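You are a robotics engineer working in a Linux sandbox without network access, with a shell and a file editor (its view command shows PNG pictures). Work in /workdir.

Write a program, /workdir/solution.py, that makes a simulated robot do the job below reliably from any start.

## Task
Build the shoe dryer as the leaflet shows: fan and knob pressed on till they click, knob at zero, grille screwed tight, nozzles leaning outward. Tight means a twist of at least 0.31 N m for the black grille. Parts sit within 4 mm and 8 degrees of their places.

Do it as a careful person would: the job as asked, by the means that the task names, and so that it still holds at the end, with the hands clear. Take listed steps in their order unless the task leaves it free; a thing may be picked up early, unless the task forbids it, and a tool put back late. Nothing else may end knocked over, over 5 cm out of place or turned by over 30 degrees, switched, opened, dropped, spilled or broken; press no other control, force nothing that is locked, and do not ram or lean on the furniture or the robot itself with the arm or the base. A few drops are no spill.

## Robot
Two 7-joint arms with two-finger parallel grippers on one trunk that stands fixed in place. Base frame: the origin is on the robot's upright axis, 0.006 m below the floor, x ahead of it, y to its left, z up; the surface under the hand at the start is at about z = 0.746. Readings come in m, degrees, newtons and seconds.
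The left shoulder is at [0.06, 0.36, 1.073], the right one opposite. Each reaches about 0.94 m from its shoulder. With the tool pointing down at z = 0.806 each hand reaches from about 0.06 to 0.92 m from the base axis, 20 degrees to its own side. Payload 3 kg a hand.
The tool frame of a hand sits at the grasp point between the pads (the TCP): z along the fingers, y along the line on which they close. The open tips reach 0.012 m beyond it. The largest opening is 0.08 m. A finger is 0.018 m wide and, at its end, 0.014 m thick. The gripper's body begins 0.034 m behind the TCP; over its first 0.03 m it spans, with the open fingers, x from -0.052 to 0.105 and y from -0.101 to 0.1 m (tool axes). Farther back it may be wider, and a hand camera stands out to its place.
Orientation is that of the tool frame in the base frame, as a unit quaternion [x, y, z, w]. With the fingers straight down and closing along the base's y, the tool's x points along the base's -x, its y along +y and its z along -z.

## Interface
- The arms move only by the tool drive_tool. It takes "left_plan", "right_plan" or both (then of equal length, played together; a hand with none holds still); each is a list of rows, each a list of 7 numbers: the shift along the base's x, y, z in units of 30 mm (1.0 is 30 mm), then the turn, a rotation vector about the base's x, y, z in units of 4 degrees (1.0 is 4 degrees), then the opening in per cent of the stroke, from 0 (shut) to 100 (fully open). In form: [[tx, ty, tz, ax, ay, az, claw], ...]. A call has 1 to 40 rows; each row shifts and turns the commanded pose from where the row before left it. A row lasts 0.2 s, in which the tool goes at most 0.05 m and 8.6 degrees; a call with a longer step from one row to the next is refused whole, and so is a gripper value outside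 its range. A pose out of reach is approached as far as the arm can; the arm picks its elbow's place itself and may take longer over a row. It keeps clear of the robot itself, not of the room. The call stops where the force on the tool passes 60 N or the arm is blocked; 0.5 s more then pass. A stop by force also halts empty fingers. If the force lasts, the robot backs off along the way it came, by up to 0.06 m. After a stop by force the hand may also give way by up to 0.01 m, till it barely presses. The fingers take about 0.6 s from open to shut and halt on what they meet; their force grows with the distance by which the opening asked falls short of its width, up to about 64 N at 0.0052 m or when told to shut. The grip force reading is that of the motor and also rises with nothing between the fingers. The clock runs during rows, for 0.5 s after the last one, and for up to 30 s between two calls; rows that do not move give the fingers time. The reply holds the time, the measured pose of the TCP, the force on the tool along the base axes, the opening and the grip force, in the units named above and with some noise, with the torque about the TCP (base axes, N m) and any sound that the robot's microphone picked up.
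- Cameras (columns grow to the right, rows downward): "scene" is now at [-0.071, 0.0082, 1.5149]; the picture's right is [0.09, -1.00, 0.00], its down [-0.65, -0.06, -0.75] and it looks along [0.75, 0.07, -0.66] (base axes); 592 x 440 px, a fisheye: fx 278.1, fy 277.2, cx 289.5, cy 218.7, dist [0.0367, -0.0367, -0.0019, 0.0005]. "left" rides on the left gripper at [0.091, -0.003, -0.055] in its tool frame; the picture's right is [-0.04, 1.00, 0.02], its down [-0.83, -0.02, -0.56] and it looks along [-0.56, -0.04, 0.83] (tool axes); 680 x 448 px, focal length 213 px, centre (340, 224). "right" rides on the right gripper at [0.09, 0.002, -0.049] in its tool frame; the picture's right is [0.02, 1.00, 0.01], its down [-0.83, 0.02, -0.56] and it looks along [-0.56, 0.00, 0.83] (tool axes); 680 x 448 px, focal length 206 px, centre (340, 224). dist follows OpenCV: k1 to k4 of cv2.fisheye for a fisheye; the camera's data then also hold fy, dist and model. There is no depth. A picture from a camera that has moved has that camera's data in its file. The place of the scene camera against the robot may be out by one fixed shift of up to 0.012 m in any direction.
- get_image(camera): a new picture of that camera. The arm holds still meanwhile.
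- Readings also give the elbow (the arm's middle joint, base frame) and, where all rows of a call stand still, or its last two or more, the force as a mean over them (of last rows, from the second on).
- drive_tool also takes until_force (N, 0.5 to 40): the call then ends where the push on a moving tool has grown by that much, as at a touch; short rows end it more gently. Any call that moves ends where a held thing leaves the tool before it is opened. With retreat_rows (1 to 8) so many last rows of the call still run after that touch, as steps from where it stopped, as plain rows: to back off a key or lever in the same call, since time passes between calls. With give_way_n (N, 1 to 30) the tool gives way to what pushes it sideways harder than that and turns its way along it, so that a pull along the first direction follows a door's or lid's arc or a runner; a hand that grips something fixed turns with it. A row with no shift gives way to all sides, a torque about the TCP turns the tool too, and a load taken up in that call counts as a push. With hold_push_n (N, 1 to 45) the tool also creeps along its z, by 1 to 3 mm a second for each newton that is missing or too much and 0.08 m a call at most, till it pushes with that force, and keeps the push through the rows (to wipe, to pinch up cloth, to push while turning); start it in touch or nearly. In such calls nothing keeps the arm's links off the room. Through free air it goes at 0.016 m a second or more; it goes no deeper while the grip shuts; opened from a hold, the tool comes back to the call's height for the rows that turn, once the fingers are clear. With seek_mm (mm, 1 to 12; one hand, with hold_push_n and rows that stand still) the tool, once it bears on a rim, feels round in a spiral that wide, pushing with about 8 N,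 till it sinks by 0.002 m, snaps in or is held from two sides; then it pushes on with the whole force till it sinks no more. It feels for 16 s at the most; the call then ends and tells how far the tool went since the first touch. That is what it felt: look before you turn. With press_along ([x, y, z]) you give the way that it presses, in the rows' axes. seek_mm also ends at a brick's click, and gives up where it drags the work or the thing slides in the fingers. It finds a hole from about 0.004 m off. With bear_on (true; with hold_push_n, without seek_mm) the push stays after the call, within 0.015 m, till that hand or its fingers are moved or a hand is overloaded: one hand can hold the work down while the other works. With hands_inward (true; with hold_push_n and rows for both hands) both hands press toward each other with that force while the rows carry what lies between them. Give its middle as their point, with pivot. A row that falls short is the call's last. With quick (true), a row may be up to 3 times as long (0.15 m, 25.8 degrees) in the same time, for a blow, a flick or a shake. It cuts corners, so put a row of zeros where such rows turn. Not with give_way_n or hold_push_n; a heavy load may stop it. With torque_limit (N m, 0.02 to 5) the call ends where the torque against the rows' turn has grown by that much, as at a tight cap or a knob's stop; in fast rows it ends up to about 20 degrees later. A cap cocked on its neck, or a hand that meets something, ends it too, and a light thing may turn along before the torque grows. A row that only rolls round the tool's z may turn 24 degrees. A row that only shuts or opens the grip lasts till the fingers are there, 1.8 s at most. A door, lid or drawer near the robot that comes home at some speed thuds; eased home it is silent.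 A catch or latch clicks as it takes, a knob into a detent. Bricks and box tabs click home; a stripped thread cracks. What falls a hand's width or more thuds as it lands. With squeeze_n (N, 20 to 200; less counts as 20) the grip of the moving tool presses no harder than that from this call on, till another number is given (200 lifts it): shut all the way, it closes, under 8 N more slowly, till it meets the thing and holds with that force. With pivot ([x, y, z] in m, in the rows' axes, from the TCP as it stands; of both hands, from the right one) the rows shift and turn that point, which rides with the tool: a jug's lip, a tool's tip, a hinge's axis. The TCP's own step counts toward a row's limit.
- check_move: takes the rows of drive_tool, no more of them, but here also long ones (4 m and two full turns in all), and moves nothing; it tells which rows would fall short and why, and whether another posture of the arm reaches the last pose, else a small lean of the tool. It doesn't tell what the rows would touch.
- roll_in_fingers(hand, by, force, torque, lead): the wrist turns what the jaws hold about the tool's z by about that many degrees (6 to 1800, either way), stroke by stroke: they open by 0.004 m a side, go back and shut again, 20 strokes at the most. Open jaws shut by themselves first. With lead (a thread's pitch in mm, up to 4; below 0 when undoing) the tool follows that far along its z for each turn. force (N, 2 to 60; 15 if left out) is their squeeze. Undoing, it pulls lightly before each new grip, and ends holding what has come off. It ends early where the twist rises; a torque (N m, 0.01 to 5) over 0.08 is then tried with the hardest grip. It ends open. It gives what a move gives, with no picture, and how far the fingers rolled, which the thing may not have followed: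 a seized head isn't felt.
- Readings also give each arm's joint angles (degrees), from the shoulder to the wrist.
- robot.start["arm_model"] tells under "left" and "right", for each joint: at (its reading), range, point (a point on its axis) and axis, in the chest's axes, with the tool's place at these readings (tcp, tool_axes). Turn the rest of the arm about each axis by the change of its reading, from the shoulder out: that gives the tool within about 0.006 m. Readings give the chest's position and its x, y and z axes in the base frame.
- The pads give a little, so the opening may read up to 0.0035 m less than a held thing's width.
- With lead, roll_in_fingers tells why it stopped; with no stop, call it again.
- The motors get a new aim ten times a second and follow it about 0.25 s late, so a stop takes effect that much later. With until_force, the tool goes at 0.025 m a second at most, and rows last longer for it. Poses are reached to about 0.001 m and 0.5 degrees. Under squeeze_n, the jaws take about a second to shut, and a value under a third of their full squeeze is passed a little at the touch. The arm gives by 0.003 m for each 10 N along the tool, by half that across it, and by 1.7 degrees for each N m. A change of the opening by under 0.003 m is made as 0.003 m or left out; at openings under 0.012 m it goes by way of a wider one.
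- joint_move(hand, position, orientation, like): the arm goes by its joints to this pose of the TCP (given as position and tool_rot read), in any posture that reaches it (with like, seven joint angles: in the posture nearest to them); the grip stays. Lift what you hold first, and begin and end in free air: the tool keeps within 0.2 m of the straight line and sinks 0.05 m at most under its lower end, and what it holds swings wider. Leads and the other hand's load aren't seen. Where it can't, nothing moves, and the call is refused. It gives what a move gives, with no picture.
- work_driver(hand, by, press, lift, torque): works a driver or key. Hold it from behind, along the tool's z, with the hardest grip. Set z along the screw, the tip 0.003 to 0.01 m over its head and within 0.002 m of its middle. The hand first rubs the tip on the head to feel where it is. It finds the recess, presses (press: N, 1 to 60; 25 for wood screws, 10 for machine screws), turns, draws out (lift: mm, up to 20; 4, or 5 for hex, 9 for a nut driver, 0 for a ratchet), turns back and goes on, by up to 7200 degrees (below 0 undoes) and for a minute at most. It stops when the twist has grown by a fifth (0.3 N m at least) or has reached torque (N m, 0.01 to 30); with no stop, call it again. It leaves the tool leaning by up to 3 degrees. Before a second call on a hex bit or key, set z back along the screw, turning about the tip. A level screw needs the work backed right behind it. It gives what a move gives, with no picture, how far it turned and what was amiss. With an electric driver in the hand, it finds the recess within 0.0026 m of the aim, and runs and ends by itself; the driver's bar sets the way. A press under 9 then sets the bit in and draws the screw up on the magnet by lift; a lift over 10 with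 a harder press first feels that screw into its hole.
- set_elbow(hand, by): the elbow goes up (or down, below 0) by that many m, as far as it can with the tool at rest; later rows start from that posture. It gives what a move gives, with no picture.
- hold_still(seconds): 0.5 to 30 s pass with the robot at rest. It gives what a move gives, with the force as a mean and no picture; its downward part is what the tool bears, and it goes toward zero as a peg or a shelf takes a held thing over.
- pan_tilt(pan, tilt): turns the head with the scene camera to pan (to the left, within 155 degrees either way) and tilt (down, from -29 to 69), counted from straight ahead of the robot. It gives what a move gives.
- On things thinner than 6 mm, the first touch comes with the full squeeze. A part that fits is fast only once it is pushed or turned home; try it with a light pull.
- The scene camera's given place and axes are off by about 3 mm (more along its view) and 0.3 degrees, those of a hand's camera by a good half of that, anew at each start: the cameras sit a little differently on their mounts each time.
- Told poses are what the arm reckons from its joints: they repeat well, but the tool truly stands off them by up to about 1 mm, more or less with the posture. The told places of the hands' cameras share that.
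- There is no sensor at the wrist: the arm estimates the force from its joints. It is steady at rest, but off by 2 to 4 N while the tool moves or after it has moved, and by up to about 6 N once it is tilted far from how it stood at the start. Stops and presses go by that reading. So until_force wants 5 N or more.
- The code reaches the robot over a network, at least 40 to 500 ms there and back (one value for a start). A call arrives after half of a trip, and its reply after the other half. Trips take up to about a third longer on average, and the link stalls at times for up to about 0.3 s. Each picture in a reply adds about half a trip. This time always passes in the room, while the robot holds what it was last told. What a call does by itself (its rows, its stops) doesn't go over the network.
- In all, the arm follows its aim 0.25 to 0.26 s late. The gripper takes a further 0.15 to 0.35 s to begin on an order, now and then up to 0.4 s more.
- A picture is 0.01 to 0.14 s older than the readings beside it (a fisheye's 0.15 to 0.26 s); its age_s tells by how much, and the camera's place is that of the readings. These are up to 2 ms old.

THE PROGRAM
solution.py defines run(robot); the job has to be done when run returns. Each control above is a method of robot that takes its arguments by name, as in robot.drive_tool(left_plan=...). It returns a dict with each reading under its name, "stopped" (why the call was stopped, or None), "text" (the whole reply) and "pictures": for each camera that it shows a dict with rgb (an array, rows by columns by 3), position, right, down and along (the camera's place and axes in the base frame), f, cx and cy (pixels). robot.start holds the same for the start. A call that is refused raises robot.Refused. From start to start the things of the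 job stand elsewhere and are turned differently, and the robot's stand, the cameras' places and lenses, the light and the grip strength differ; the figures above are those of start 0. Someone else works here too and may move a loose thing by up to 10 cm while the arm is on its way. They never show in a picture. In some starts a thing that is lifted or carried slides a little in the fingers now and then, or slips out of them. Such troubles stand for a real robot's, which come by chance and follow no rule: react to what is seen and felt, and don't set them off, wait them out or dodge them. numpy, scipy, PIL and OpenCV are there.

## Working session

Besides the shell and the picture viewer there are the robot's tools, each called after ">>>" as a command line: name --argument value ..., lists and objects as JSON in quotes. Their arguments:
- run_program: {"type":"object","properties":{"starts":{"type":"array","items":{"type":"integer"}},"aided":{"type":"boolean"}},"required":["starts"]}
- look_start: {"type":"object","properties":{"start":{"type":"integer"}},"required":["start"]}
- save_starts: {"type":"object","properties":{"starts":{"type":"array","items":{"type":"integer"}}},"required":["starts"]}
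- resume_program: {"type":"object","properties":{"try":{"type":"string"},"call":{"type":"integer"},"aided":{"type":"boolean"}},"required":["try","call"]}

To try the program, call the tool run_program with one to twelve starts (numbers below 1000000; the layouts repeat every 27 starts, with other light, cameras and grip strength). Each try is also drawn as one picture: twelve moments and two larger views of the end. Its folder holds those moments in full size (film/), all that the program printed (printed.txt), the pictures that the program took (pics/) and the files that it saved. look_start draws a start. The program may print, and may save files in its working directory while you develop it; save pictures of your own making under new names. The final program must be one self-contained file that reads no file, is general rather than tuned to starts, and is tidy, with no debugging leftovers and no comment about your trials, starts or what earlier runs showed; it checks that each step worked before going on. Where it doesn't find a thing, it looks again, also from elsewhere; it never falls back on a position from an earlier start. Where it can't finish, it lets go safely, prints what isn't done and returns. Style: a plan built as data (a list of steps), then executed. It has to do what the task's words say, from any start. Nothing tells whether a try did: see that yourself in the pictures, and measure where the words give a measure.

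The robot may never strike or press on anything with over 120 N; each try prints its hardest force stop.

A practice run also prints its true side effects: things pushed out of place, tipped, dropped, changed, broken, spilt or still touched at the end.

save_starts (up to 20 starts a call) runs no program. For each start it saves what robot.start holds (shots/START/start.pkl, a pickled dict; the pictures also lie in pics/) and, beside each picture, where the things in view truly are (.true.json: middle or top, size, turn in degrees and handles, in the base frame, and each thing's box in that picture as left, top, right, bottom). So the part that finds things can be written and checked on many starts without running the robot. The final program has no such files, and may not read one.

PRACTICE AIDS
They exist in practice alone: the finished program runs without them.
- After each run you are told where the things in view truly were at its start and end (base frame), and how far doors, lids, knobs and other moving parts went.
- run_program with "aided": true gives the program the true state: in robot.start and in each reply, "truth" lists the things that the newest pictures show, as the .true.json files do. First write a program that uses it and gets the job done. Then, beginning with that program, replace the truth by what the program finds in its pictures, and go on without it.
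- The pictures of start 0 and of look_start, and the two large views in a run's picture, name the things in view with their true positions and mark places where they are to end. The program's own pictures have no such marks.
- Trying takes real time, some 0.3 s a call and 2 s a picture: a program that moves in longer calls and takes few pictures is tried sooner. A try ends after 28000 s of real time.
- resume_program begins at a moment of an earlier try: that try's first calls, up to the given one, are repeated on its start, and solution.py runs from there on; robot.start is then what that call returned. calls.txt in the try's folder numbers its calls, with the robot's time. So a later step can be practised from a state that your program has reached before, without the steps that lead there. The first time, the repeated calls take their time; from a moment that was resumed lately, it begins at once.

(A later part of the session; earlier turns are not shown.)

```bash
cd /workdir; cat src/p4.py | sed -n 1,420p
```

```text
# ----------------------------------------------------------------------------------------------------- the robot

class Rig:
    """The robot's controls in terms of poses."""

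    def __init__(self, robot):
        self.robot, self.reading = robot, robot.start
        self.mounts = {hand: np.eye(4) for hand in HANDS}
        self.asked = {hand: self.opening(hand) for hand in HANDS}
        self.aim = {hand: self.pose(hand) for hand in HANDS}  # the commanded pose, which the measured one wavers about
        self.idle = {hand: np.zeros(3) for hand in HANDS}     # what the force reads without a touch
        self.clicked = False

    def call(self, control, **arguments):
        try:
            reply = getattr(self.robot, control)(**arguments)
        except self.robot.Refused as refusal:
            raise Setback(f"{control} was refused: {refusal}") from refusal
        self.reading = {**self.reading, **reply}
        heard = reply["text"].partition("heard:")[2].partition("\n")[0]
        self.clicked |= "snap" in heard or "click" in heard
        return reply

    def pose(self, hand):
        return tool_pose(self.reading, hand)

    def opening(self, hand):
        return self.reading[hand + "_gripper_width"] * 1000

    def force(self, hand):
        return np.array(self.reading[hand + "_contact_force"])

    def look(self, hand):
        return View(hand, self.call("get_image", camera=hand)["pictures"][hand], self.reading, self.mounts)

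    def play(self, hand, changes, **options):
        """Drives the tool by rows of shifts and turns. Returns why it was stopped or fell short, if it did."""
        claw = float(min(100, self.asked[hand] / 0.8))
        rows = [[*map(float, change / np.repeat((30, 4), 3)), claw] for change in changes]
        for first in range(0, len(rows), 40):
            reply = self.call("drive_tool", **{hand + "_plan": rows[first:first + 40]}, **options)
            lag = way(self.pose(hand), reduce(nudged, changes[first:first + 40], self.aim[hand]))
            self.aim[hand] = nudged(self.pose(hand), 0.75 * lag * (not reply["stopped"] and norm(lag) < 2))
            if reply["stopped"] or ("out of reach" in reply["text"] and norm(lag) > 5):
                return reply["stopped"] or "out of reach"
        return None

    def drive(self, hand, *poses, pace=40, **options):
        """Drives the tool through the poses at so many mm a row."""
        poses = np.array([self.aim[hand], *poses])
        legs = way(poses[:-1], poses[1:])
        times = np.cumsum([0, *np.maximum(norm(legs[:, :3], axis=1) / pace, norm(legs[:, 3:], axis=1) / 8) + 1e-6])
        at = np.interp(np.linspace(0, times[-1], int(times[-1]) + 2), times, np.arange(len(poses)))
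        leg = np.minimum(at.astype(int), len(legs) - 1)
        stops = nudged(poses[leg], legs[leg] * (at - leg)[:, None])
        return self.play(hand, way(stops[:-1], stops[1:]), **options)

    def reach(self, hand, pose, pace=20, within=1.1):
        """Goes straight to a pose through free air, and makes up for what the arm falls short of it."""
        for _ in range(3):
            miss = way(self.pose(hand), pose)
            if norm(miss * np.repeat((1, 1.5), 3)) < within:
                return
            stopped = self.drive(hand, pose, pace=pace)
            if stopped and norm(way(self.pose(hand), pose)) > 4 + within:
                raise Setback(f"the {hand} arm stopped: {stopped}")

    def lower(self, hand, pose, force=6):
        """Goes down to a pose till the tool touches something. Returns how far above the pose it stands."""
        self.idle[hand] = self.force(hand)
        self.drive(hand, pose, pace=5, until_force=force)
        return self.pose(hand)[2, 3] - pose[2, 3]

    def push(self, hand, force, rows=3, **options):
        force = float(force + self.idle[hand][2])
        return self.play(hand, np.zeros((rows, 6)), hold_push_n=force, press_along=[0, 0, -1], **options)

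    def twist(self, hand, by):
        """Turns clockwise under a push. Returns whether the torque ended the turn."""
        rows = np.tile((0, 0, 0, 0, 0, -1.6), (int(by / 1.6) + 1, 1))
        return "torque" in (self.play(hand, rows, hold_push_n=20, torque_limit=0.55) or "")

    def bear(self, hand, force):
        """Goes from a touch to a push of so many newtons straight down, or back to a touch."""
        for _ in range(6):
            excess = self.force(hand) - self.idle[hand] - (0, 0, force)
            if norm(excess) < 3 or (not force and excess[2] < 2):
                return
            self.play(hand, [np.append(np.clip(excess * (0.08, 0.08, 0.26), -5, 12), (0, 0, 0))])

    def grip(self, hand, opening):
        self.asked[hand] = opening
        self.play(hand, np.zeros((1, 6)))

    def raise_elbow(self, hand):
        """Swings the elbow back up if it has strayed to a side."""
        top = links(hand, posture(hand, self.pose(hand))[0])[0][:3, 3]
        stray = top - np.multiply(self.reading[hand + "_elbow"], 1000)
        if norm(stray) > 70 and stray[2] > 10:
            self.call("set_elbow", hand=hand, by=float(stray[2] / 1000))

    def straighten(self, hand, pose):
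        """Goes by the joints to a pose close by, with the elbow right on top."""
        self.call("joint_move", hand=hand, position=(pose[:3, 3] / 1000).tolist(),
                  orientation=Rotation.from_matrix(pose[:3, :3]).as_quat().tolist(),
                  like=np.insert(posture(hand, pose)[0], 2, 0).tolist())
        self.aim[hand] = self.pose(hand)

    def travel(self, hand, goal, terrain, load=()):
        """Goes up, over the terrain and down to the goal. load: points of what the hand holds, in the tool frame."""
        points = np.concatenate([finger_points(self.opening(hand)), finger_points(self.asked[hand]), BODY_POINTS, *load])
        path = terrain.path(hand, self.pose(hand), goal, points)
        if terrain.headroom(moved(self.pose(hand), points), 24) < 10:
            self.drive(hand, path[0], pace=25)
        for stretch in np.array_split(path, len(path) // 14 + 1):
            stopped = self.drive(hand, *stretch)
            self.raise_elbow(hand)
            if stopped and norm(way(self.pose(hand), stretch[-1])) > 15:
                raise Setback(f"the {hand} arm stopped: {stopped}")
        self.reach(hand, within_reach(hand, goal), pace=30, within=2)


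# -------------------------------------------------------------------------------------------- what is on the table

BOARD = 8    # the thickness of the boards that most parts stand on
SURE = 0.33  # the likeness from which a thing counts as seen
WORKSPACE = (380, 650)  # how far from the base a part may lie: ahead or back, and to a side
# Where a hand looks at first: from the base ahead and to its own side, the tool's turn and tilt, and its distance.
SURVEY = ((0, 30, 70, 15, 230), (-20, 0, -20, -25, 230), (0, 60, -125, 0, 220),
          (20, 330, -85, 12, 290), (20, 330, 0, 15, 290), (40, 330, 60, 0, 280))


class Scene:
    """Finds the base, the leaflet and the parts, and keeps track of them."""

    def __init__(self, rig):
        self.rig, self.base, self.leaflet = rig, None, None
        self.table = 741.0
        self.home = np.eye(4)  # under the base as it was found, with x along that of its axes which leads ahead
        self.shapes, self.loose, self.seated = {}, [], {}
        self.bumps = []  # where the fingers have met something that was not seen

    def things(self, *without):
        return [t for t in (self.base, self.leaflet, *self.loose, *self.seated.values()) if t and t not in without]

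    def terrain(self, *without, plus=(), level=None):
        return Terrain([*self.things(*without), *plus], level or self.table, self.bumps, self.home)

    def seat(self, step, about=0):
        return self.base.pose @ shift(*np.multiply(step.seat, self.base.shape.scale)) @ turn(z=about)

    def free_places(self, parts, aside):
        """Poses in which such parts rest on the bare table in front of the base, about so far to either side."""
        shape, rests = parts[0].shape, []
        for pose in [*turn(*np.transpose(shape.kind.rests[:3] + (OVERTURNED,) * shape.kind.reversible)),
                     *(shift(*-part.pose[:3, 3]) @ part.pose for part in map(levelled, parts))]:
            rests += [pose] * all(angle(pose[2], rest[2]) > 15 for rest in rests)
        turned = (turn(z=np.arange(0, 360, 30))[:, None] @ rests).reshape(-1, 4, 4) @ shift(*-shape.middle)
        turned = shift(z=self.table - moved(turned, shape.corners)[..., 2].min(1)) @ turned
        spots = lattice(range(-300, -200, 30), range(-180, 181, 30), 0)
        cost = abs(abs(spots[:, 1]) - aside) + 3 * np.maximum(abs(spots[:, 1]) + spots[:, 0] + 120, 0)
        spots = moved(self.home, spots) * (1, 1, 0)
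        taken = np.concatenate([moved(t.pose, t.shape.skin[:500]) for t in self.things()] + self.bumps) * (1, 1, 0)
        cost += 600 * ramp(cKDTree(taken).query(spots)[0], 140, 30) ** 2 + 0.2 * abs(spots[:, 1])
        return (shift(*spots[np.argsort(cost)[:2]].T)[:, None] @ turned).reshape(-1, 4, 4)

    def missing(self):
        wanted = [step.kind for step in PLAN if step.name not in self.seated]
        return [kind for kind in KINDS for _ in range(wanted.count(kind) - sum(t.shape.name == kind for t in self.loose))]

    def fly(self, hand, pose):
        """Takes an empty hand to a pose, high enough for things that have not been found."""
        self.rig.travel(hand, pose, self.terrain(level=self.table + 150))

    def park(self, hand):
        pose = parked(hand, self.home)
        if norm(way(self.rig.pose(hand), pose)) > 30:
            self.fly(hand, pose @ turn(z=posture(hand, self.rig.pose(hand))[0][5] - posture(hand, pose)[0][5]))
            self.rig.straighten(hand, pose)

    def look_at(self, hand, x, y, about, tilt, distance):
        """A picture of a spot on the table from as near to the given viewpoint as the hand can get."""
        self.park(OTHER[hand])
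        pose = shift(x, y, self.table) @ turn(z=about) @ turn(y=180 - tilt) @ shift(z=-distance)
        inward = (shoulder(hand) - pose[:3, 3]) * (1, 1, 0)
        steps = lattice(np.linspace(-0.6, 0.6, 61), range(0, 200, 20))
        poses = shift(*(steps[:, :1] * inward + steps[:, 1:] * (0, 0, 1)).T) @ pose
        (joints, strain), terrain = posture(hand, poses), self.terrain()
        points = moved(poses, np.concatenate([finger_points(80), BODY_POINTS]))
        free = (terrain.headroom(points, 24) > 30) & terrain.has_room(hand, joints) & (poses[:, 0, 3] > 340)
        self.rig.asked[hand] = 80
        self.fly(hand, poses[np.argmin(np.where(free, strain + abs(steps) @ (15, 0.02), np.inf))])
        return self.rig.look(hand)

    def search(self, shape, views, area, levels, spread=(3, 3, 3, 4, 4, 10), anyhow=False):
        """The thing of this shape, not yet known, that the views show best; None if they show none."""
        known, found = self.things(), [(0, None)]
        for tumbled in (False, False, True, True)[:1 + 3 * anyhow]:
            if max(score for score, _ in found) < 1.6 * SURE:
                guesses = sightings(shape, views, known, area, levels, tumbled)[:4]
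                found += [recognise(guess, views, known, spread) for guess in guesses]
        score, thing = max(found, key=lambda pair: pair[0])
        return thing if score > SURE * (0.7 if shape.name in ("grille", "base") else 1) else None

    def overview(self):
        """Finds the base and the leaflet roughly, from high above the near side of the table."""
        for hand in HANDS:
            self.rig.drive(hand, shift(z=max(0, 1100 - self.rig.pose(hand)[2, 3])) @ self.rig.pose(hand))
        for ahead, aside in ((480, 220), (540, 300), (430, 170), (520, 180)):
            for hand in HANDS:
                self.fly(hand, shift(ahead, aside * SIDE[hand], 1130) @ turn(y=168))
            views, self.base, self.leaflet = [self.rig.look(hand) for hand in HANDS], None, None
            base = self.search(Shape("base", 0.96), views, ((350, 1000), (-500, 600)), [self.table], (8, 8, 6, 0, 0, 8))
            if base:
                self.base = calibrate(base, views, [])
                self.table = self.base.pose[2, 3]
                self.leaflet = self.search(Shape("leaflet", 1), views, ((600, 1300), (-600, 900)), [self.table + 4],
                                           (20, 20, 3, 0.3, 0.3, 6))
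            if self.leaflet:
                return
        if not self.base:
            raise Setback("the base is not to be seen")

    def survey(self):
        """Looks over the whole table, measures the base and the cameras, and finds the parts."""
        self.loose = []
        self.overview()
        x, y, _ = self.base.middle
        self.home = max(self.base.pose @ turn(z=(0, 90, 180, 270)), key=lambda pose: pose[0, 0])
        views = [self.look_at(hand, x + ahead, y + aside * SIDE[hand], about * SIDE[hand], tilt, distance)
                 for hand in HANDS for ahead, aside, about, tilt, distance in SURVEY]
        self.base = calibrate(as_marked(self.base, views, [], lambda twin: 0), views, [])
        if any((likeness(self.base, [view], []) or 1) < 0.15 for view in views):
            raise Setback("the pictures do not agree on the base")
        self.shapes = {kind: Shape(kind, self.base.shape.scale) for kind in KINDS}
        self.table = self.base.pose[2, 3]
        self.find_missing(views, ((x - 350, x + 400), (y - 650, y + 650)))
        self.base = calibrate(self.base, views, self.loose)
        self.table = self.base.pose[2, 3]

    def find_missing(self, views, area, anyhow=False):
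        """Adds the parts that the views show; anyhow: also those that lie askew or on the base."""
        levels = [self.table, self.table + BOARD, self.table + 60 * self.base.shape.scale][:2 + anyhow]
        for kind in self.missing():
            thing = self.search(self.shapes[kind], views, area, levels, anyhow=anyhow)
            if thing and (abs(moved(inv(self.home), thing.middle)[0, :2]) < WORKSPACE).all():
                self.loose.append(thing)

    def look_around(self, spot, step=None, anyhow=False):
        """Looks at a spot from three sides and brings up to date what is known of the things around it."""
        x, y = spot[:2]
        hand = "left" if y > 0 else "right"
        first = RANDOM.uniform(-105, -65)
        views = [self.look_at(hand, x, y, (first + about) * SIDE[hand], 12, 280) for about in (0, 75, 150)]
        for thing in self.things(self.leaflet):
            least = SURE * (0.9 if thing in self.loose else 0.55)
            if norm(thing.middle[:2] - (x, y)) < 200 and not self.follow(thing, views, least=least):
                self.lose(thing, views)
        if step and step.name not in self.seated and step.kind in self.missing():
            self.find_seated(step, views)
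        self.find_missing(views, ((x - 250, x + 250), (y - 250, y + 250)), anyhow)

    def lose(self, thing, views):
        """Forgets a part that is gone. The base is looked for nearby."""
        if thing is self.base:
            (x, y, _), seated = thing.middle, self.seated
            self.base, self.seated = None, {}
            found = self.search(thing.shape, views, ((x - 200, x + 200), (y - 200, y + 200)), [thing.foot], (8, 8, 1, 0, 0, 8))
            self.base, self.seated = thing, seated
            self.put(thing, (found or thing).pose)
        elif thing.shape.name not in ("fan", "filter", "grille") or "grille" not in self.seated:
            self.loose = [t for t in self.loose if t is not thing]
            self.seated = {name: t for name, t in self.seated.items() if t is not thing}

    def find_seated(self, step, views):
        """Takes the step's part as seated if the views show it in its seat."""
        guess = Thing(self.shapes[step.kind], self.seat(step, step.turns[0]))
        score, thing = recognise(guess, views, self.things(), (1, 1, 3, 1, 1, 5))
        if score > SURE and norm(thing.middle[:2] - guess.middle[:2]) < 4:
            self.seated[step.name] = thing

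    def put(self, thing, pose):
        for seated in self.seated.values() if thing is self.base else ():
            seated.pose = pose @ inv(thing.pose) @ seated.pose
        thing.pose = pose

    def follow(self, thing, views, held=(), least=0.55 * SURE):
        """Corrects the pose of a thing by a little. False where the views don't show it there."""
        others, anchor = [*self.things(thing), *held], None
        if thing is self.base:
            spread = (3, 3, 0.3, 0.01, 0.01, 2)
        elif thing in self.loose:
            spread = (2.5, 2.5, 0.6, 0.3, 0.3, 4)
        else:
            spread, anchor = (0.4, 0.4, 2, 0.6, 0.6, 2), thing.pose @ shift(z=thing.shape.middle[2] * (1 - thing.pose[2, 2]))
        again = fit(thing, views, others, spread, anchor)
        score = likeness(again, views, others, coloured=0.5 * (thing in self.loose))
        if score is not None and score > least:
            self.put(thing, again.pose)
        return score is None or score > least


# ------------------------------------------------------------------------------------------------------- the job

class Job:
    """Carries out the steps of the plan."""

    def __init__(self, robot):
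        self.rig = Rig(robot)
        self.scene = Scene(self.rig)
        self.grips, self.done = {}, set()
        self.holder = None   # the hand that holds a part
        self.held = None     # that part, with its pose in the tool frame
        self.picked = None   # the same part as it stood before
        self.concern = None  # the spot to look at after a setback
        self.aside = []      # parts that have been put out of the way
        self.unseen = []     # the kinds of part that the last search did not find
        self.sunk = 0        # how far the thread has drawn its part down

    def run(self):
        setbacks = dict.fromkeys(PLAN, 0)
        for step in iter(self.next_step, None):
            try:
                self.prepare(step, setbacks[step])
                if step is self.next_step():
                    self.carry_out(step)
            except Setback as setback:
                print(f"{step.name}: {setback}")
                setbacks[step] += 1
                if setbacks[step] > 6:
                    return

    def next_step(self):
        self.done &= set(self.scene.seated)
        return next((step for step in PLAN if step.name not in self.done), None)

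    def withdraw(self):
        for action in (self.let_go, *(lambda hand=hand: self.scene.park(hand) for hand in HANDS)):
            try:
                action()
            except Setback as setback:
                print(f"withdrawing: {setback}")

    def prepare(self, step, setbacks):
        """Frees the hands and makes sure that the parts are known."""
        scene, concern = self.scene, self.concern
        if setbacks:
            self.withdraw()
            self.let_go()
        if not scene.shapes:
            scene.survey()
        if concern is not None:
            scene.look_around(concern, step, anyhow=setbacks > 0)
        self.concern = None
        for ahead, aside in ((0, 0), (0, -300), (0, 300), (-200, -200), (-200, 200), (150, -450), (0, 500)):
            at_hand = step.name in scene.seated or any(thing.shape.name == step.kind for thing in scene.loose)
            if at_hand and scene.missing() in ([], self.unseen):
                break
            scene.look_around(moved(scene.home, (ahead, aside, 0))[0], step, anyhow=True)
        self.unseen = scene.missing()

    def carry_out(self, step):
        for _ in range(8):
            if step.name not in self.scene.seated:
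                part, moves = self.route(step)
                for move in moves:
                    getattr(self, move.action)(step, move, part)
        if step.name not in self.scene.seated:
            raise Setback("the part was set down too often")
        getattr(self, step.finish)(step, self.scene.seated[step.name])
        self.done.add(step.name)
        self.concern, self.rig.clicked = None, False
        if not self.next_step():
            self.scene.look_around(self.scene.base.middle)

    # Choosing the moves

    def grips_of(self, shape):
        if shape.name not in self.grips:
            self.grips[shape.name] = Grips(shape)
        return self.grips[shape.name]

    def pick_costs(self, parts, *without):
        terrains = (self.scene.terrain(part, *without, level=min(part.foot, self.scene.table + BOARD)) for part in parts)
        return np.concatenate([self.grips_of(p.shape).costs([p.pose], t, from_above) for p, t in zip(parts, terrains)])

    def in_the_way(self, parts, further=True):
        """Yields the things that bar the most open grip on any of these parts, and then those that hem them in."""
        scene = self.scene
        near = [t for t in (*scene.loose, scene.base) if t not in parts and min(norm(t.middle - p.middle) for p in parts) < 350]
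        free = self.pick_costs(parts, *near)
        bars = [np.isinf(self.pick_costs(parts, *(t for t in near if t is not thing))) for thing in near]
        best = np.argmin(free + sum(bar * (8 if t in (scene.base, *self.aside) else 4) for t, bar in zip(near, bars)))
        barring = [thing for thing, bar in zip(near, bars) if bar.flat[best] and free.flat[best] < np.inf]
        yield from barring
        for thing in barring if further else ():
            yield from self.in_the_way([thing], further=False)

    def forethought(self, step):
        """Yields the things that have to be moved while the dryer is still low."""
        scene, to_come = self.scene, [s for s in PLAN if s.name not in self.scene.seated]
        parts = [Thing(scene.shapes[s.kind], scene.seat(s, s.turns[0])) for s in to_come]
        bare, built = scene.terrain(*scene.loose), scene.terrain(*scene.loose, plus=parts)
        if any(Router(self.grips_of(p.shape), "insert", [p.pose], bare).cost.min() > 3 for s, p in zip(to_come, parts) if s.onto):
            yield scene.base
        for part in scene.loose if parts[to_come.index(step)].top > scene.base.top + 50 else ():
            now, later = (self.grips_of(part.shape).costs([part.pose], terrain, from_above).min() for terrain in (bare, built))
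            if later >= max(4, now + 1) and part not in self.aside:
                yield part
                yield from self.in_the_way([part])

    def route(self, step):
        """The thing to take next for this step and the moves to make with it."""
        scene, shape = self.scene, self.scene.shapes[step.kind]
        parts = [thing for thing in scene.loose if thing.shape is shape]
        if not parts:
            raise Setback("the part is not to be seen")
        for found in filter(None, map(self.way_aside, self.forethought(step))):
```

```bash
cd /workdir; cat src/p4.py | sed -n 420,760p
```

```text
        for found in filter(None, map(self.way_aside, self.forethought(step))):
            return found
        seats = scene.seat(step, step.turns)
        if shape.kind.reversible:
            seats = np.concatenate([seats, seats @ shape.about_middle(turn(*OVERTURNED))])
        router = Router(self.grips_of(shape), "insert", seats, scene.terrain())
        turns = Rotation.random(400, random_state=RANDOM).as_rotvec(degrees=True)
        in_air = shift(450, np.clip(scene.home[1, 3] / 2, -50, 120), scene.table + 210) @ turn(*turns.T) @ shift(*-shape.middle)
        on_table = scene.free_places(parts, 0)
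        return router.route(parts, self.pick_costs(parts), on_table, in_air) or self.make_room(parts)

    def make_room(self, parts):
        for found in filter(None, map(self.way_aside, self.in_the_way(parts))):
            return found
        self.concern, self.aside, self.scene.bumps = parts[0].middle, [], []
        raise Setback("no hand can bring the part to its seat")

    def way_aside(self, thing):
        """The thing and the moves that bring it to the free front of the table; None where there are none."""
        scene, grips, picks = self.scene, self.grips_of(thing.shape), self.pick_costs([thing])[0]
        if thing is scene.base:
            place = shift(*-45 * scene.home[:3, 0]) @ thing.pose
            blocked = Terrain(scene.loose, scene.table).headroom(moved(place, thing.shape.skin), 2) < 0
            total = np.where(blocked or place[0, 3] < scene.home[0, 3] - 110, np.inf, picks + grips.askew)
            h, g = np.unravel_index(total.argmin(), total.shape)
            moves = [Move("draw", HANDS[h], g, place)]
        else:
            router = Router(grips, "set_down", scene.free_places([thing], 150), scene.terrain())
            total = picks + router.cost
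            h, g = np.unravel_index(total.argmin(), total.shape)
            moves = [Move("pick", HANDS[h], g, thing.pose), *router.chain[h, g]]
        if total.min() == np.inf or self.aside.count(thing) > 1:
            return None
        self.aside.append(thing)
        return thing, moves

    def best_grip(self, part):
        """The hand and the grip with which to work on a part where it is."""
        grips = self.grips_of(part.shape)
        total = self.pick_costs([part])[0] + grips.askew + grips.poorness
        if total.min() == np.inf:
            raise Setback("no hand gets at the part")
        h, g = np.unravel_index(total.argmin(), total.shape)
        return HANDS[h], g

    # Keeping an eye on things

    @property
    def carried(self):
        return Thing(self.held.shape, self.rig.pose(self.holder) @ self.held.pose)

    def check_hold(self):
        self.concern = self.carried.middle
        if self.rig.opening(self.holder) < 5:
            self.holder = self.held = None
            raise Setback("the part has left the fingers")

    def follow_held(self, view):
        """Measures how the part sits in the fingers."""
        self.check_hold()
        part, tool, others = self.carried, self.rig.pose(self.holder), self.scene.things()
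        steady, slid = (fit(part, [view], others, spread, tool)
                        for spread in ((0.3, 0.7, 0.2, 0.3, 0.1, 0.7), (3, 0.7, 4, 1, 6, 1.5)))
        scores = [likeness(thing, [view], others, coloured=0) or SURE for thing in (steady, slid)]
        spots = [view.pixel(moved(view.inward @ thing.pose, part.shape.core)) for thing in (steady, slid)]
        if max(scores) < 0.5 * SURE:
            raise Setback("the part does not sit in the fingers as it should")
        has_slid = scores[1] > scores[0] + 0.06 and np.percentile(norm(spots[1] - spots[0], axis=1), 80) > 3
        part = slid if has_slid else steady
        try:
            self.check_marks(part, view, others)
        finally:
            self.held.pose = inv(tool) @ part.pose

    def check_marks(self, part, view, others):
        marked = as_marked(part, [view], others, lambda twin: 0.04 * (norm(way(part.pose, twin.pose)[3:]) < 15))
        if norm(way(part.pose, marked.pose)[3:]) > 15:
            part.pose, self.concern = marked.pose, None
            raise Setback(f"the {part.shape.name} is turned another way than it seemed")

    def watch(self, hand, *things):
        """Takes a picture and follows the held part and these things in it."""
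        view = self.rig.look(hand)
        if self.held:
            self.follow_held(view)
        for thing in things:
            self.concern = thing.middle
            if not self.scene.follow(thing, [view], [self.carried] if self.held else []):
                raise Setback(f"the {thing.shape.name} is not where it was")
            if thing in self.scene.loose:
                self.check_marks(thing, view, self.scene.things(thing))
        return view

    # Handling a part

    def approach(self, hand, part, grip, opening):
        """Brings the open fingers down to a grip on the part. Returns by how much they have stopped short."""
        rig, scene = self.rig, self.scene
        watched = [scene.base] * (part in scene.seated.values()) + [part]
        self.concern = part.middle
        scene.park(OTHER[hand])
        rig.asked[hand] = opening
        rise = max(part.top - (part.pose @ grip)[2, 3], 0)
        rig.travel(hand, raised(part.pose @ grip, rise + 35), scene.terrain())
        self.watch(hand, *watched)
        rig.reach(hand, within_reach(hand, raised(part.pose @ grip, rise + 18)))
        for _ in range(2):
            short = rig.lower(hand, part.pose @ grip)
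            if short < 2:
                break
        self.watch(hand, *watched)
        return short

    def close_on(self, hand, width):
        self.rig.grip(hand, 0)
        if not -5 < self.rig.opening(hand) - width < 3:
            self.rig.grip(hand, width + Grips.SLACK)
            raise Setback("the fingers did not close on the part")

    def take_hold(self, hand, part, g):
        rig, grips = self.rig, self.grips_of(part.shape)
        short = self.approach(hand, part, grips.poses[g], grips.openings[g])
        tips = moved(rig.pose(hand), finger_points(rig.opening(hand)))
        if short > np.clip((part.top - tips[:, 2].min()) / 2.5, 4, 8):
            self.scene.bumps.append(tips[tips[:, 2] < tips[:, 2].min() + 3])
            raise Setback("the fingers met something on the way down")
        rig.reach(hand, shift(z=short + 0.5 if short > 1.5 else 0) @ part.pose @ grips.poses[g], pace=5)
        self.close_on(hand, grips.widths[g])

    def lift_off(self, hand, part):
        """Opens the fingers and lifts them off the part."""
        rig = self.rig
        rig.bear(hand, 0)
        rig.grip(hand, rig.opening(hand) + Grips.SLACK + 1)
        rig.drive(hand, within_reach(hand, raised(rig.pose(hand), part.top + 35 - rig.pose(hand)[2, 3])), pace=12)

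    def release(self):
        """Leaves the held part where it is, and returns it."""
        self.rig.bear(self.holder, 0)
        hand, part = self.holder, self.held
        part.pose = self.carried.pose
        self.holder = self.held = None
        self.lift_off(hand, part)
        return part

    def carry(self, place):
        """Takes the held part to a pose in free air."""
        try:
            self.rig.travel(self.holder, place @ inv(self.held.pose), self.scene.terrain(),
                            [moved(self.held.pose, self.held.shape.skin[:400])])
        finally:
            self.check_hold()

    def let_go(self):
        """Puts a part that is still held down on the table, in the way that takes the least tipping."""
        if not self.held:
            return
        self.check_hold()
        hand, places = self.holder, self.scene.free_places([self.picked], 0)
        tools = places @ inv(self.held.pose)
        cost = self.scene.terrain().cost(hand, shift(z=3) @ tools, np.full(len(tools), self.rig.opening(hand) + Grips.SLACK))
        place = places[np.argmin(np.minimum(cost, 50) + 5 * tools[:, 2, 2])]
        self.carry(shift(z=30) @ place)
        self.rig.lower(hand, shift(z=-10) @ place @ inv(self.held.pose))
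        self.scene.loose.append(self.release())

    # The moves

    def pick(self, step, move, part):
        rig, hand = self.rig, move.hand
        self.take_hold(hand, part, move.grip)
        self.scene.loose.remove(part)
        self.picked = Thing(part.shape, part.pose)
        self.holder, self.held, part.pose = hand, part, inv(rig.pose(hand)) @ part.pose
        start, before = rig.pose(hand), self.watch(hand)
        pegged = part.shape.kind.hollow and abs(self.picked.pose[2, 2]) > 0.98 and self.picked.foot > self.scene.table + BOARD / 2
        for lifted in shift(z=[16] + [20] * 8) @ start:
            rig.reach(hand, lifted, pace=6, within=3)
            if not (ground_follows(self.picked, before, self.watch(hand)) and pegged):
                return
            self.rock(hand, shift(z=14) @ start)
            before = self.watch(hand)
        rig.lower(hand, start, 10)
        self.scene.loose.append(self.release())
        raise Setback("the part does not come off its peg")

    def rock(self, hand, tool):
        """Rocks the held part slowly about its foot, so that a board that hangs on it by a tight peg sinks off."""
        foot = shift(*self.picked.pose[:2, 3], self.picked.foot + 14)
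        axis = np.cross(tool[:3, 1], (0, 0, 1))
        self.rig.reach(hand, tool, pace=6, within=3)
        self.rig.drive(hand, *(foot @ turn(*lean * axis) @ inv(foot) @ tool for lean in (5, -5, 5, -5, 5, -5, 0)), pace=0.7)

    def draw(self, step, move, base):
        """Slides the base over the table."""
        rig, hand = self.rig, move.hand
        self.take_hold(hand, base, move.grip)
        start = rig.pose(hand)
        rig.drive(hand, move.place @ inv(base.pose) @ start, pace=5, until_force=25)
        self.scene.put(base, shift(*(rig.pose(hand) - start)[:2, 3]) @ base.pose)
        self.lift_off(hand, base)
        self.scene.look_around(base.middle)

    def set_down(self, step, move, part):
        rig, hand = self.rig, move.hand
        self.carry(shift(z=25) @ move.place)
        self.watch(hand)
        tool = move.place @ inv(self.held.pose)
        rig.reach(hand, shift(z=14) @ tool)
        rig.lower(hand, shift(z=-8) @ tool)
        self.scene.loose.append(self.release())
        part.pose = shift(z=part.foot - self.scene.table if part.foot > self.scene.table + 4 else 0) @ move.place
        self.watch(hand, part)

    def hand_over(self, step, move, part):
        rig, giver, taker, grips = self.rig, self.holder, move.hand, self.grips_of(part.shape)
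        grip = grips.poses[move.grip]
        self.scene.park(taker)
        self.carry(shift(y=120 * SIDE[giver]) @ move.place)
        self.watch(giver)
        rig.asked[taker] = grips.openings[move.grip] + 6
        rig.travel(taker, move.place @ grip @ shift(z=-50), self.scene.terrain())
        try:
            rig.reach(giver, move.place @ inv(self.held.pose))
            for back in (-25, 0):
                self.check_hold()
                seen = fit(self.carried, [rig.look(taker)], [], (1.5, 1.5, 1.5, 1, 1, 1))
                rig.reach(taker, seen.pose @ grip @ shift(z=back), pace=8)
            self.close_on(taker, grips.widths[move.grip])
            self.holder, part.pose = taker, inv(rig.pose(taker)) @ seen.pose
            rig.grip(giver, rig.opening(giver) + 16)
        finally:
            free = giver if self.holder == taker else taker
            rig.drive(free, rig.pose(free) @ shift(z=-55), pace=12)
            for hand in (giver, taker):
                rig.drive(hand, shift(y=80 * SIDE[hand]) @ rig.pose(hand))
            self.scene.park(free)
        self.watch(taker)

    def insert(self, step, move, part):
        """Lowers the part into its seat. On the rim of a firm seat it feels its way, on a wobbly one it tries close by."""
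        rig, scene, hand = self.rig, self.scene, move.hand
        carriers = [scene.base] + ([scene.seated[step.onto]] if step.onto else [])
        local, depth = inv(carriers[-1].pose) @ move.place, step.depth * part.shape.scale
        entered = max(0.62 * depth, depth - 4)
        self.carry(shift(z=depth + 22) @ move.place)
        rig.clicked = False
        for attempt in range(30 if step.onto else 5):
            self.watch(hand, *carriers)
            tool = shift(*RANDOM.normal(0, 0.8 * ramp(attempt, 1, 6), 2)) @ carriers[-1].pose @ local @ inv(self.held.pose)
            rig.reach(hand, shift(z=depth + 5) @ tool, pace=10)
            if attempt:
                if rig.lower(hand, shift(z=-7) @ tool) - 7 > entered and not step.onto:
                    rig.push(hand, 8, seek_mm=4)
                    rig.bear(hand, 0)
                self.check_hold()
                if -5 < (rig.pose(hand) - tool)[2, 3] < entered:
                    break
                rig.drive(hand, shift(z=depth + 5 - (rig.pose(hand) - tool)[2, 3]) @ rig.pose(hand), pace=5, until_force=8)
        else:
            raise Setback("the part does not go in")
        for force in (12, 20, 30):
            if (rig.pose(hand) - tool)[2, 3] > 2.2 and step.finish == "rest":
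                rig.bear(hand, force)
        height = max(0, (rig.pose(hand) - tool)[2, 3])
        scene.seated[step.name] = self.release()
        part.pose = shift(z=height) @ carriers[-1].pose @ local
        self.gauge(step, hand, part)

    # Finishing a step

    def gauge(self, step, hand, part):
        """Sees how high a part stands in its seat."""
        scene = self.scene
        view, others = self.watch(hand, scene.base), scene.things(part)
        heights = np.arange(0, step.depth, 1.5) + scene.seat(step)[2, 3] - part.foot
        part.pose = max(shift(z=heights) @ part.pose, key=lambda pose: (
            likeness(Thing(part.shape, pose), [view], others, coloured=0) or 0) - 0.001 * pose[2, 3])
        if not scene.follow(part, [view]):
            raise Setback("the part is not in its seat")

    def rest(self, step, part):
        """Makes sure that the part is right down in its seat."""
        for force in (15, 30, 45, None):
            if part.foot - self.scene.seat(step)[2, 3] < 2.5:
                return
            if force:
                hand, g = self.best_grip(part)
                self.take_hold(hand, part, g)
                self.rig.bear(hand, force)
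                self.lift_off(hand, part)
                self.gauge(step, hand, part)
        raise Setback("the part does not go right down")

    def click(self, step, part):
        """Presses on the part with shut fingers till it clicks."""
        rig, grips = self.rig, self.grips_of(part.shape)
        if rig.clicked:
            return
        hand, g = self.best_grip(part)
        tips = moved(grips.poses[g], finger_points(0.0))
        lowest = tips[tips[:, 2] < tips[:, 2].min() + 1].mean(0)
        self.approach(hand, part, shift(*2 * part.shape.middle - lowest - (0, 0, 1)) @ grips.poses[g], 0)
        for force in (15, 30, 42, 52):
            if not rig.clicked:
                rig.bear(hand, force)
        self.lift_off(hand, part)
        if not rig.clicked:
            raise Setback("there was no click")

    def screw(self, step, part):
        """Turns the part clockwise, as far as the wrist goes with each grip, till it is tight."""
        rig, grips = self.rig, self.grips_of(part.shape)
        straight = np.flatnonzero(grips.askew < 0.01)
        for _ in range(7):
            ways = [(LIMITS[hand][1, 5] - joints[5], hand, g) for hand in HANDS for g in straight
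                    for joints, strain in [posture(hand, part.pose @ grips.poses[g])] if strain < np.inf]
            if not ways:
                raise Setback("no hand gets at the part")
            room, hand, g = max(ways, key=lambda w: w[0] + 200 * np.sign(SIDE[w[1]] * (part.middle[1] + 20)))
            self.take_hold(hand, part, g)
            rig.push(hand, 20)
            start = rig.pose(hand)
            tight = rig.twist(hand, min(room, 240)) and rig.twist(hand, 14)
            self.sunk += (start - rig.pose(hand))[2, 3]
            part.pose = rig.pose(hand) @ inv(start) @ part.pose
            self.lift_off(hand, part)
            if tight and self.sunk > 1.2:
                return
        raise Setback("the thread does not take")


def run(robot):
    job = Job(robot)
    job.run()
    job.withdraw()
    left = [step.name for step in PLAN if step.name not in job.done]
    print("Not done: " + ", ".join(left) if left else "The shoe dryer is built.")
```

```bash
cd /workdir; cat dev/hook.py; cat dev/r.py; cat dev/lg.sh; cat dev/ed.py
```

```text
# ---- dev hook
import pickle as _pk, time as _tm, sys as _sys, traceback as _tb, os as _os
np.set_printoptions(suppress=True, linewidth=200, precision=1)
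class _H:
    n = 0; log = None; rec = None; truth = []; job = None; t = 0; resume = None; last = None
def _P(*a):
    if _H.log is None: _H.log = open('log.txt', 'w')
    print(*a, file=_H.log, flush=True)
def _tn(n): return {'long duct': 'long white', 'short duct': 'short black', 'nozzle': 'teal nozzle'}.get(n, n)
def _err(t):
    c = [x for x in _H.truth or [] if _tn(t.shape.name) in x['name']]
    if not c: return ''
    x = min(c, key=lambda x: norm(np.array(x['centre']) * 1000 - t.middle))
    yaw = np.degrees(np.arctan2(t.pose[1, 0], t.pose[0, 0])); per = {'fan': 30, 'filter': 1e-3, 'cartridge': 1e-3, 'grille': 180, 'long duct': 180, 'short duct': 180}.get(t.shape.name, 360)
    return 'err %s yaw %.0f tilt %.1f/%d' % (t.middle - np.array(x['centre']) * 1000, (yaw - x['yaw'] + per / 2) % per - per / 2, angle(t.pose[:3, 2], np.array([0, 0, 1])), x['tilt'])
class _Rec:
    def __init__(s, robot):
        s.r = robot; s.start = robot.start; s.Refused = robot.Refused; s.f = open('rec.pkl', 'wb'); _pk.dump((_H.n, 'start', {}, dict(robot.start)), s.f)
    def __getattr__(s, name):
        def f(**k):
            st = [fr.name for fr in _tb.extract_stack()[:-2] if not fr.name.startswith(('_', '<')) and fr.name not in ('play', 'run', 'carry_out', 'main')]
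            try: o = getattr(s.r, name)(**k)
            except s.Refused as e:
                _H.n += 1; _P(_H.n, 'REFUSED', name, e); _pk.dump((_H.n, name, k, str(e)), s.f); raise
            _H.n += 1; _pk.dump((_H.n, name, k, dict(o)), s.f); s.f.flush()
            if name == 'get_image': _H.truth = o.get('truth'); _P(' ', _H.n, 'img', k['camera'], '/'.join(st[-3:])); return o
            h = k.get('hand') or ('left' if 'left_plan' in k else 'right'); rows = np.array(k.get(h + '_plan', [[0] * 7]))
            if h + '_position' not in o: _P(' ', _H.n, name, o['text']); return o
            _H.t = o['time_s']; T = tool_pose(o, h)
            extra = [l for l in o['text'].split('\n') if l and not l.startswith(('time_s', 'left_', 'right_', 'chest', 'head')) and 'joints allow' not in l]
            _P(' ', _H.n, 't%.0f' % _H.t, h[0].upper(), '/'.join(st[-3:]), name[:5] * (name != 'drive_tool'), len(rows), rows[:, :3].sum(0) * 30, *[f'{a}={b}' for a, b in k.items() if 'plan' not in a and a != 'press_along'],
               '->', T[:3, 3], 'F', np.array(o[h + '_contact_force']), 'Tz', o[h + '_torque'][2], 'w%.1f' % (o[h + '_gripper_width'] * 1000), 'E%.0f' % norm(links(h, posture(h, T)[0])[0][:3, 3] - np.array(o[h + '_elbow']) * 1000), *[e[:130] for e in extra])
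            return o
        return f
def _wrap(cls, name, before=None, after=None):
    if not hasattr(cls, name): return
    old = getattr(cls, name)
    def _f(self, *a, **k):
        c = before(self, *a, **k) if before else None
        r = old(self, *a, **k)
        if after: after(self, r, c, *a, **k)
        return r
    setattr(cls, name, _f)
_lk = likeness
def likeness(thing, *a, **k):
    r = _lk(thing, *a, **k); _H.prev, _H.last = _H.last, r
    return r
def _snap(self, step, setbacks):
    _H.job = self; robot = self.rig.robot; self.rig.robot = None; g = self.grips; self.grips = {}
    _pk.dump(_plain((self, RANDOM.bit_generator.state)), open(f'snap{_H.n}.pkl', 'wb')); self.rig.robot = robot; self.grips = g
    _P('== STEP', step.name, setbacks, 'call', _H.n, 't', _H.t, 'cpu %.0f' % _tm.process_time())
def _plain(o, memo=None):
    import io
    class P(_pk.Pickler):
        def persistent_id(s, x):
            if isinstance(x, type) and globals().get(x.__name__) is x and x.__module__ == Job.__module__: return ('cls', x.__name__)
            if isinstance(x, Kind): return ('kind', [k for k in KINDS if KINDS[k] is x][0])
    b = io.BytesIO(); P(b).dump(o); return b.getvalue()
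def _restore(path):
    import io
    class U(_pk.Unpickler):
        def persistent_load(s, p): return globals()[p[1]] if p[0] == 'cls' else KINDS[p[1]]
    job, state = U(io.BytesIO(_pk.load(open(path, 'rb')))).load(); RANDOM.bit_generator.state = state
    return job
_wrap(Job, 'prepare', _snap)
def _route(self, r, c, step, *a, **k):
    if r: _P('  ROUTE', r[0].shape.name, r[0].middle, *['%s %s g%d lean%.0f' % (m.action, m.hand, m.grip, angle((m.place @ self.grips[r[0].shape.name].poses[m.grip])[:3, 2], DOWN[:3, 2])) for m in r[1]])
_wrap(Job, 'route', None, _route)
_wrap(Job, 'follow_held', lambda s, *a, **k: s.held.pose.copy(), lambda s, r, c, *a, **k: _P('      held', s.held.shape.name, _H.prev and round(float(_H.prev), 2), _H.last and round(float(_H.last), 2), way(c, s.held.pose), _err(s.carried)))
_wrap(Scene, 'follow', lambda s, t, *a, **k: t.pose.copy(), lambda s, r, c, t, *a, **k: _P('      follow', t.shape.name, _H.last and round(float(_H.last), 2), way(c, t.pose), _err(t), '' if r else 'LOST'))
_wrap(Scene, 'search', None, lambda s, r, c, shape, *a, **k: _P('      search', shape.name, r and (r.middle, _err(r))))
_wrap(Scene, 'survey', None, lambda s, r, c: _P('  SURVEY scale %.4f table %.1f' % (s.base.shape.scale, s.table), *[way(np.eye(4), m) for m in s.rig.mounts.values()], s.missing()))
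_wrap(Job, 'gauge', None, lambda s, r, c, step, hand, part: _P('      gauge %.1f' % (part.foot - s.scene.seat(step)[2, 3])))
_wrap(Rig, 'lower', None, lambda s, r, c, *a, **k: _P('      short %.1f' % r))
_print = print
def print(*a, **k):
    if 'file' not in k: _P('!!', *a); _print('[%d]' % _H.n, *a)
    else: _print(*a, **k)
_run = run
def run(robot):
    if _H.resume:
        _H.n = int(_H.resume.split('snap')[1][:-4]); job = _restore(_H.resume); init = Job.__init__
        def again(self, r):
            init(self, r); fresh = self.__dict__.copy(); self.__dict__.update(job.__dict__)
            for part in ('rig', 'scene'):
                for key, v in fresh[part].__dict__.items(): getattr(self, part).__dict__.setdefault(key, v)
            self.rig.robot = r
        Job.__init__ = again
    _run(_Rec(robot))
    print('time', _H.t, 'cpu %.0f' % _tm.process_time())
_gf = ground_follows
def ground_follows(*a):
    r = _gf(*a)
    if r: _P('      GROUND FOLLOWS')
    return r
_H.resume='/workdir/runs/023_start10/snap508.pkl'
_pr = Job.prepare
def _prep(self, step, setbacks):
    if setbacks > 0: raise SystemError('stop')
    _pr(self, step, setbacks)
Job.prepare = _prep
#!/bin/bash
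# lg.sh RUN_START FROM TO [grep -v pattern]
d=$(ls -d /workdir/runs/${1/_/_start} | tail -1)
awk -v a=$2 -v b=$3 '/^ +[0-9]+ /{n=$1} n>=a&&n<=b' $d/log.txt | grep -Ev "${4:-ZZZ}" | sed -E 's/ +/ /g; s/\[ /[/g; s/ \]/]/g; s/stopped in row ([0-9]+) \((right|left) hand\): /STOP\1 /; s/the force on the tool changed by as much as was asked.*/force/' | cut -c1-${W:-190}
def ed(f,*pairs):
    f='/workdir/src/'+f+'.py' if '/' not in f else f
    s=open(f).read()
    for a,b in zip(pairs[::2],pairs[1::2]):
        assert s.count(a)==1,(s.count(a),a)
        s=s.replace(a,b)
    open(f,'w').write(s)
def between(f,a,b,new):
    f='/workdir/src/'+f+'.py'; s=open(f).read(); assert s.count(a)==1,(s.count(a),a)
    i=s.index(a); j=s.index(b,i+1) if b else len(s)
    open(f,'w').write(s[:i]+new+s[j:])
```

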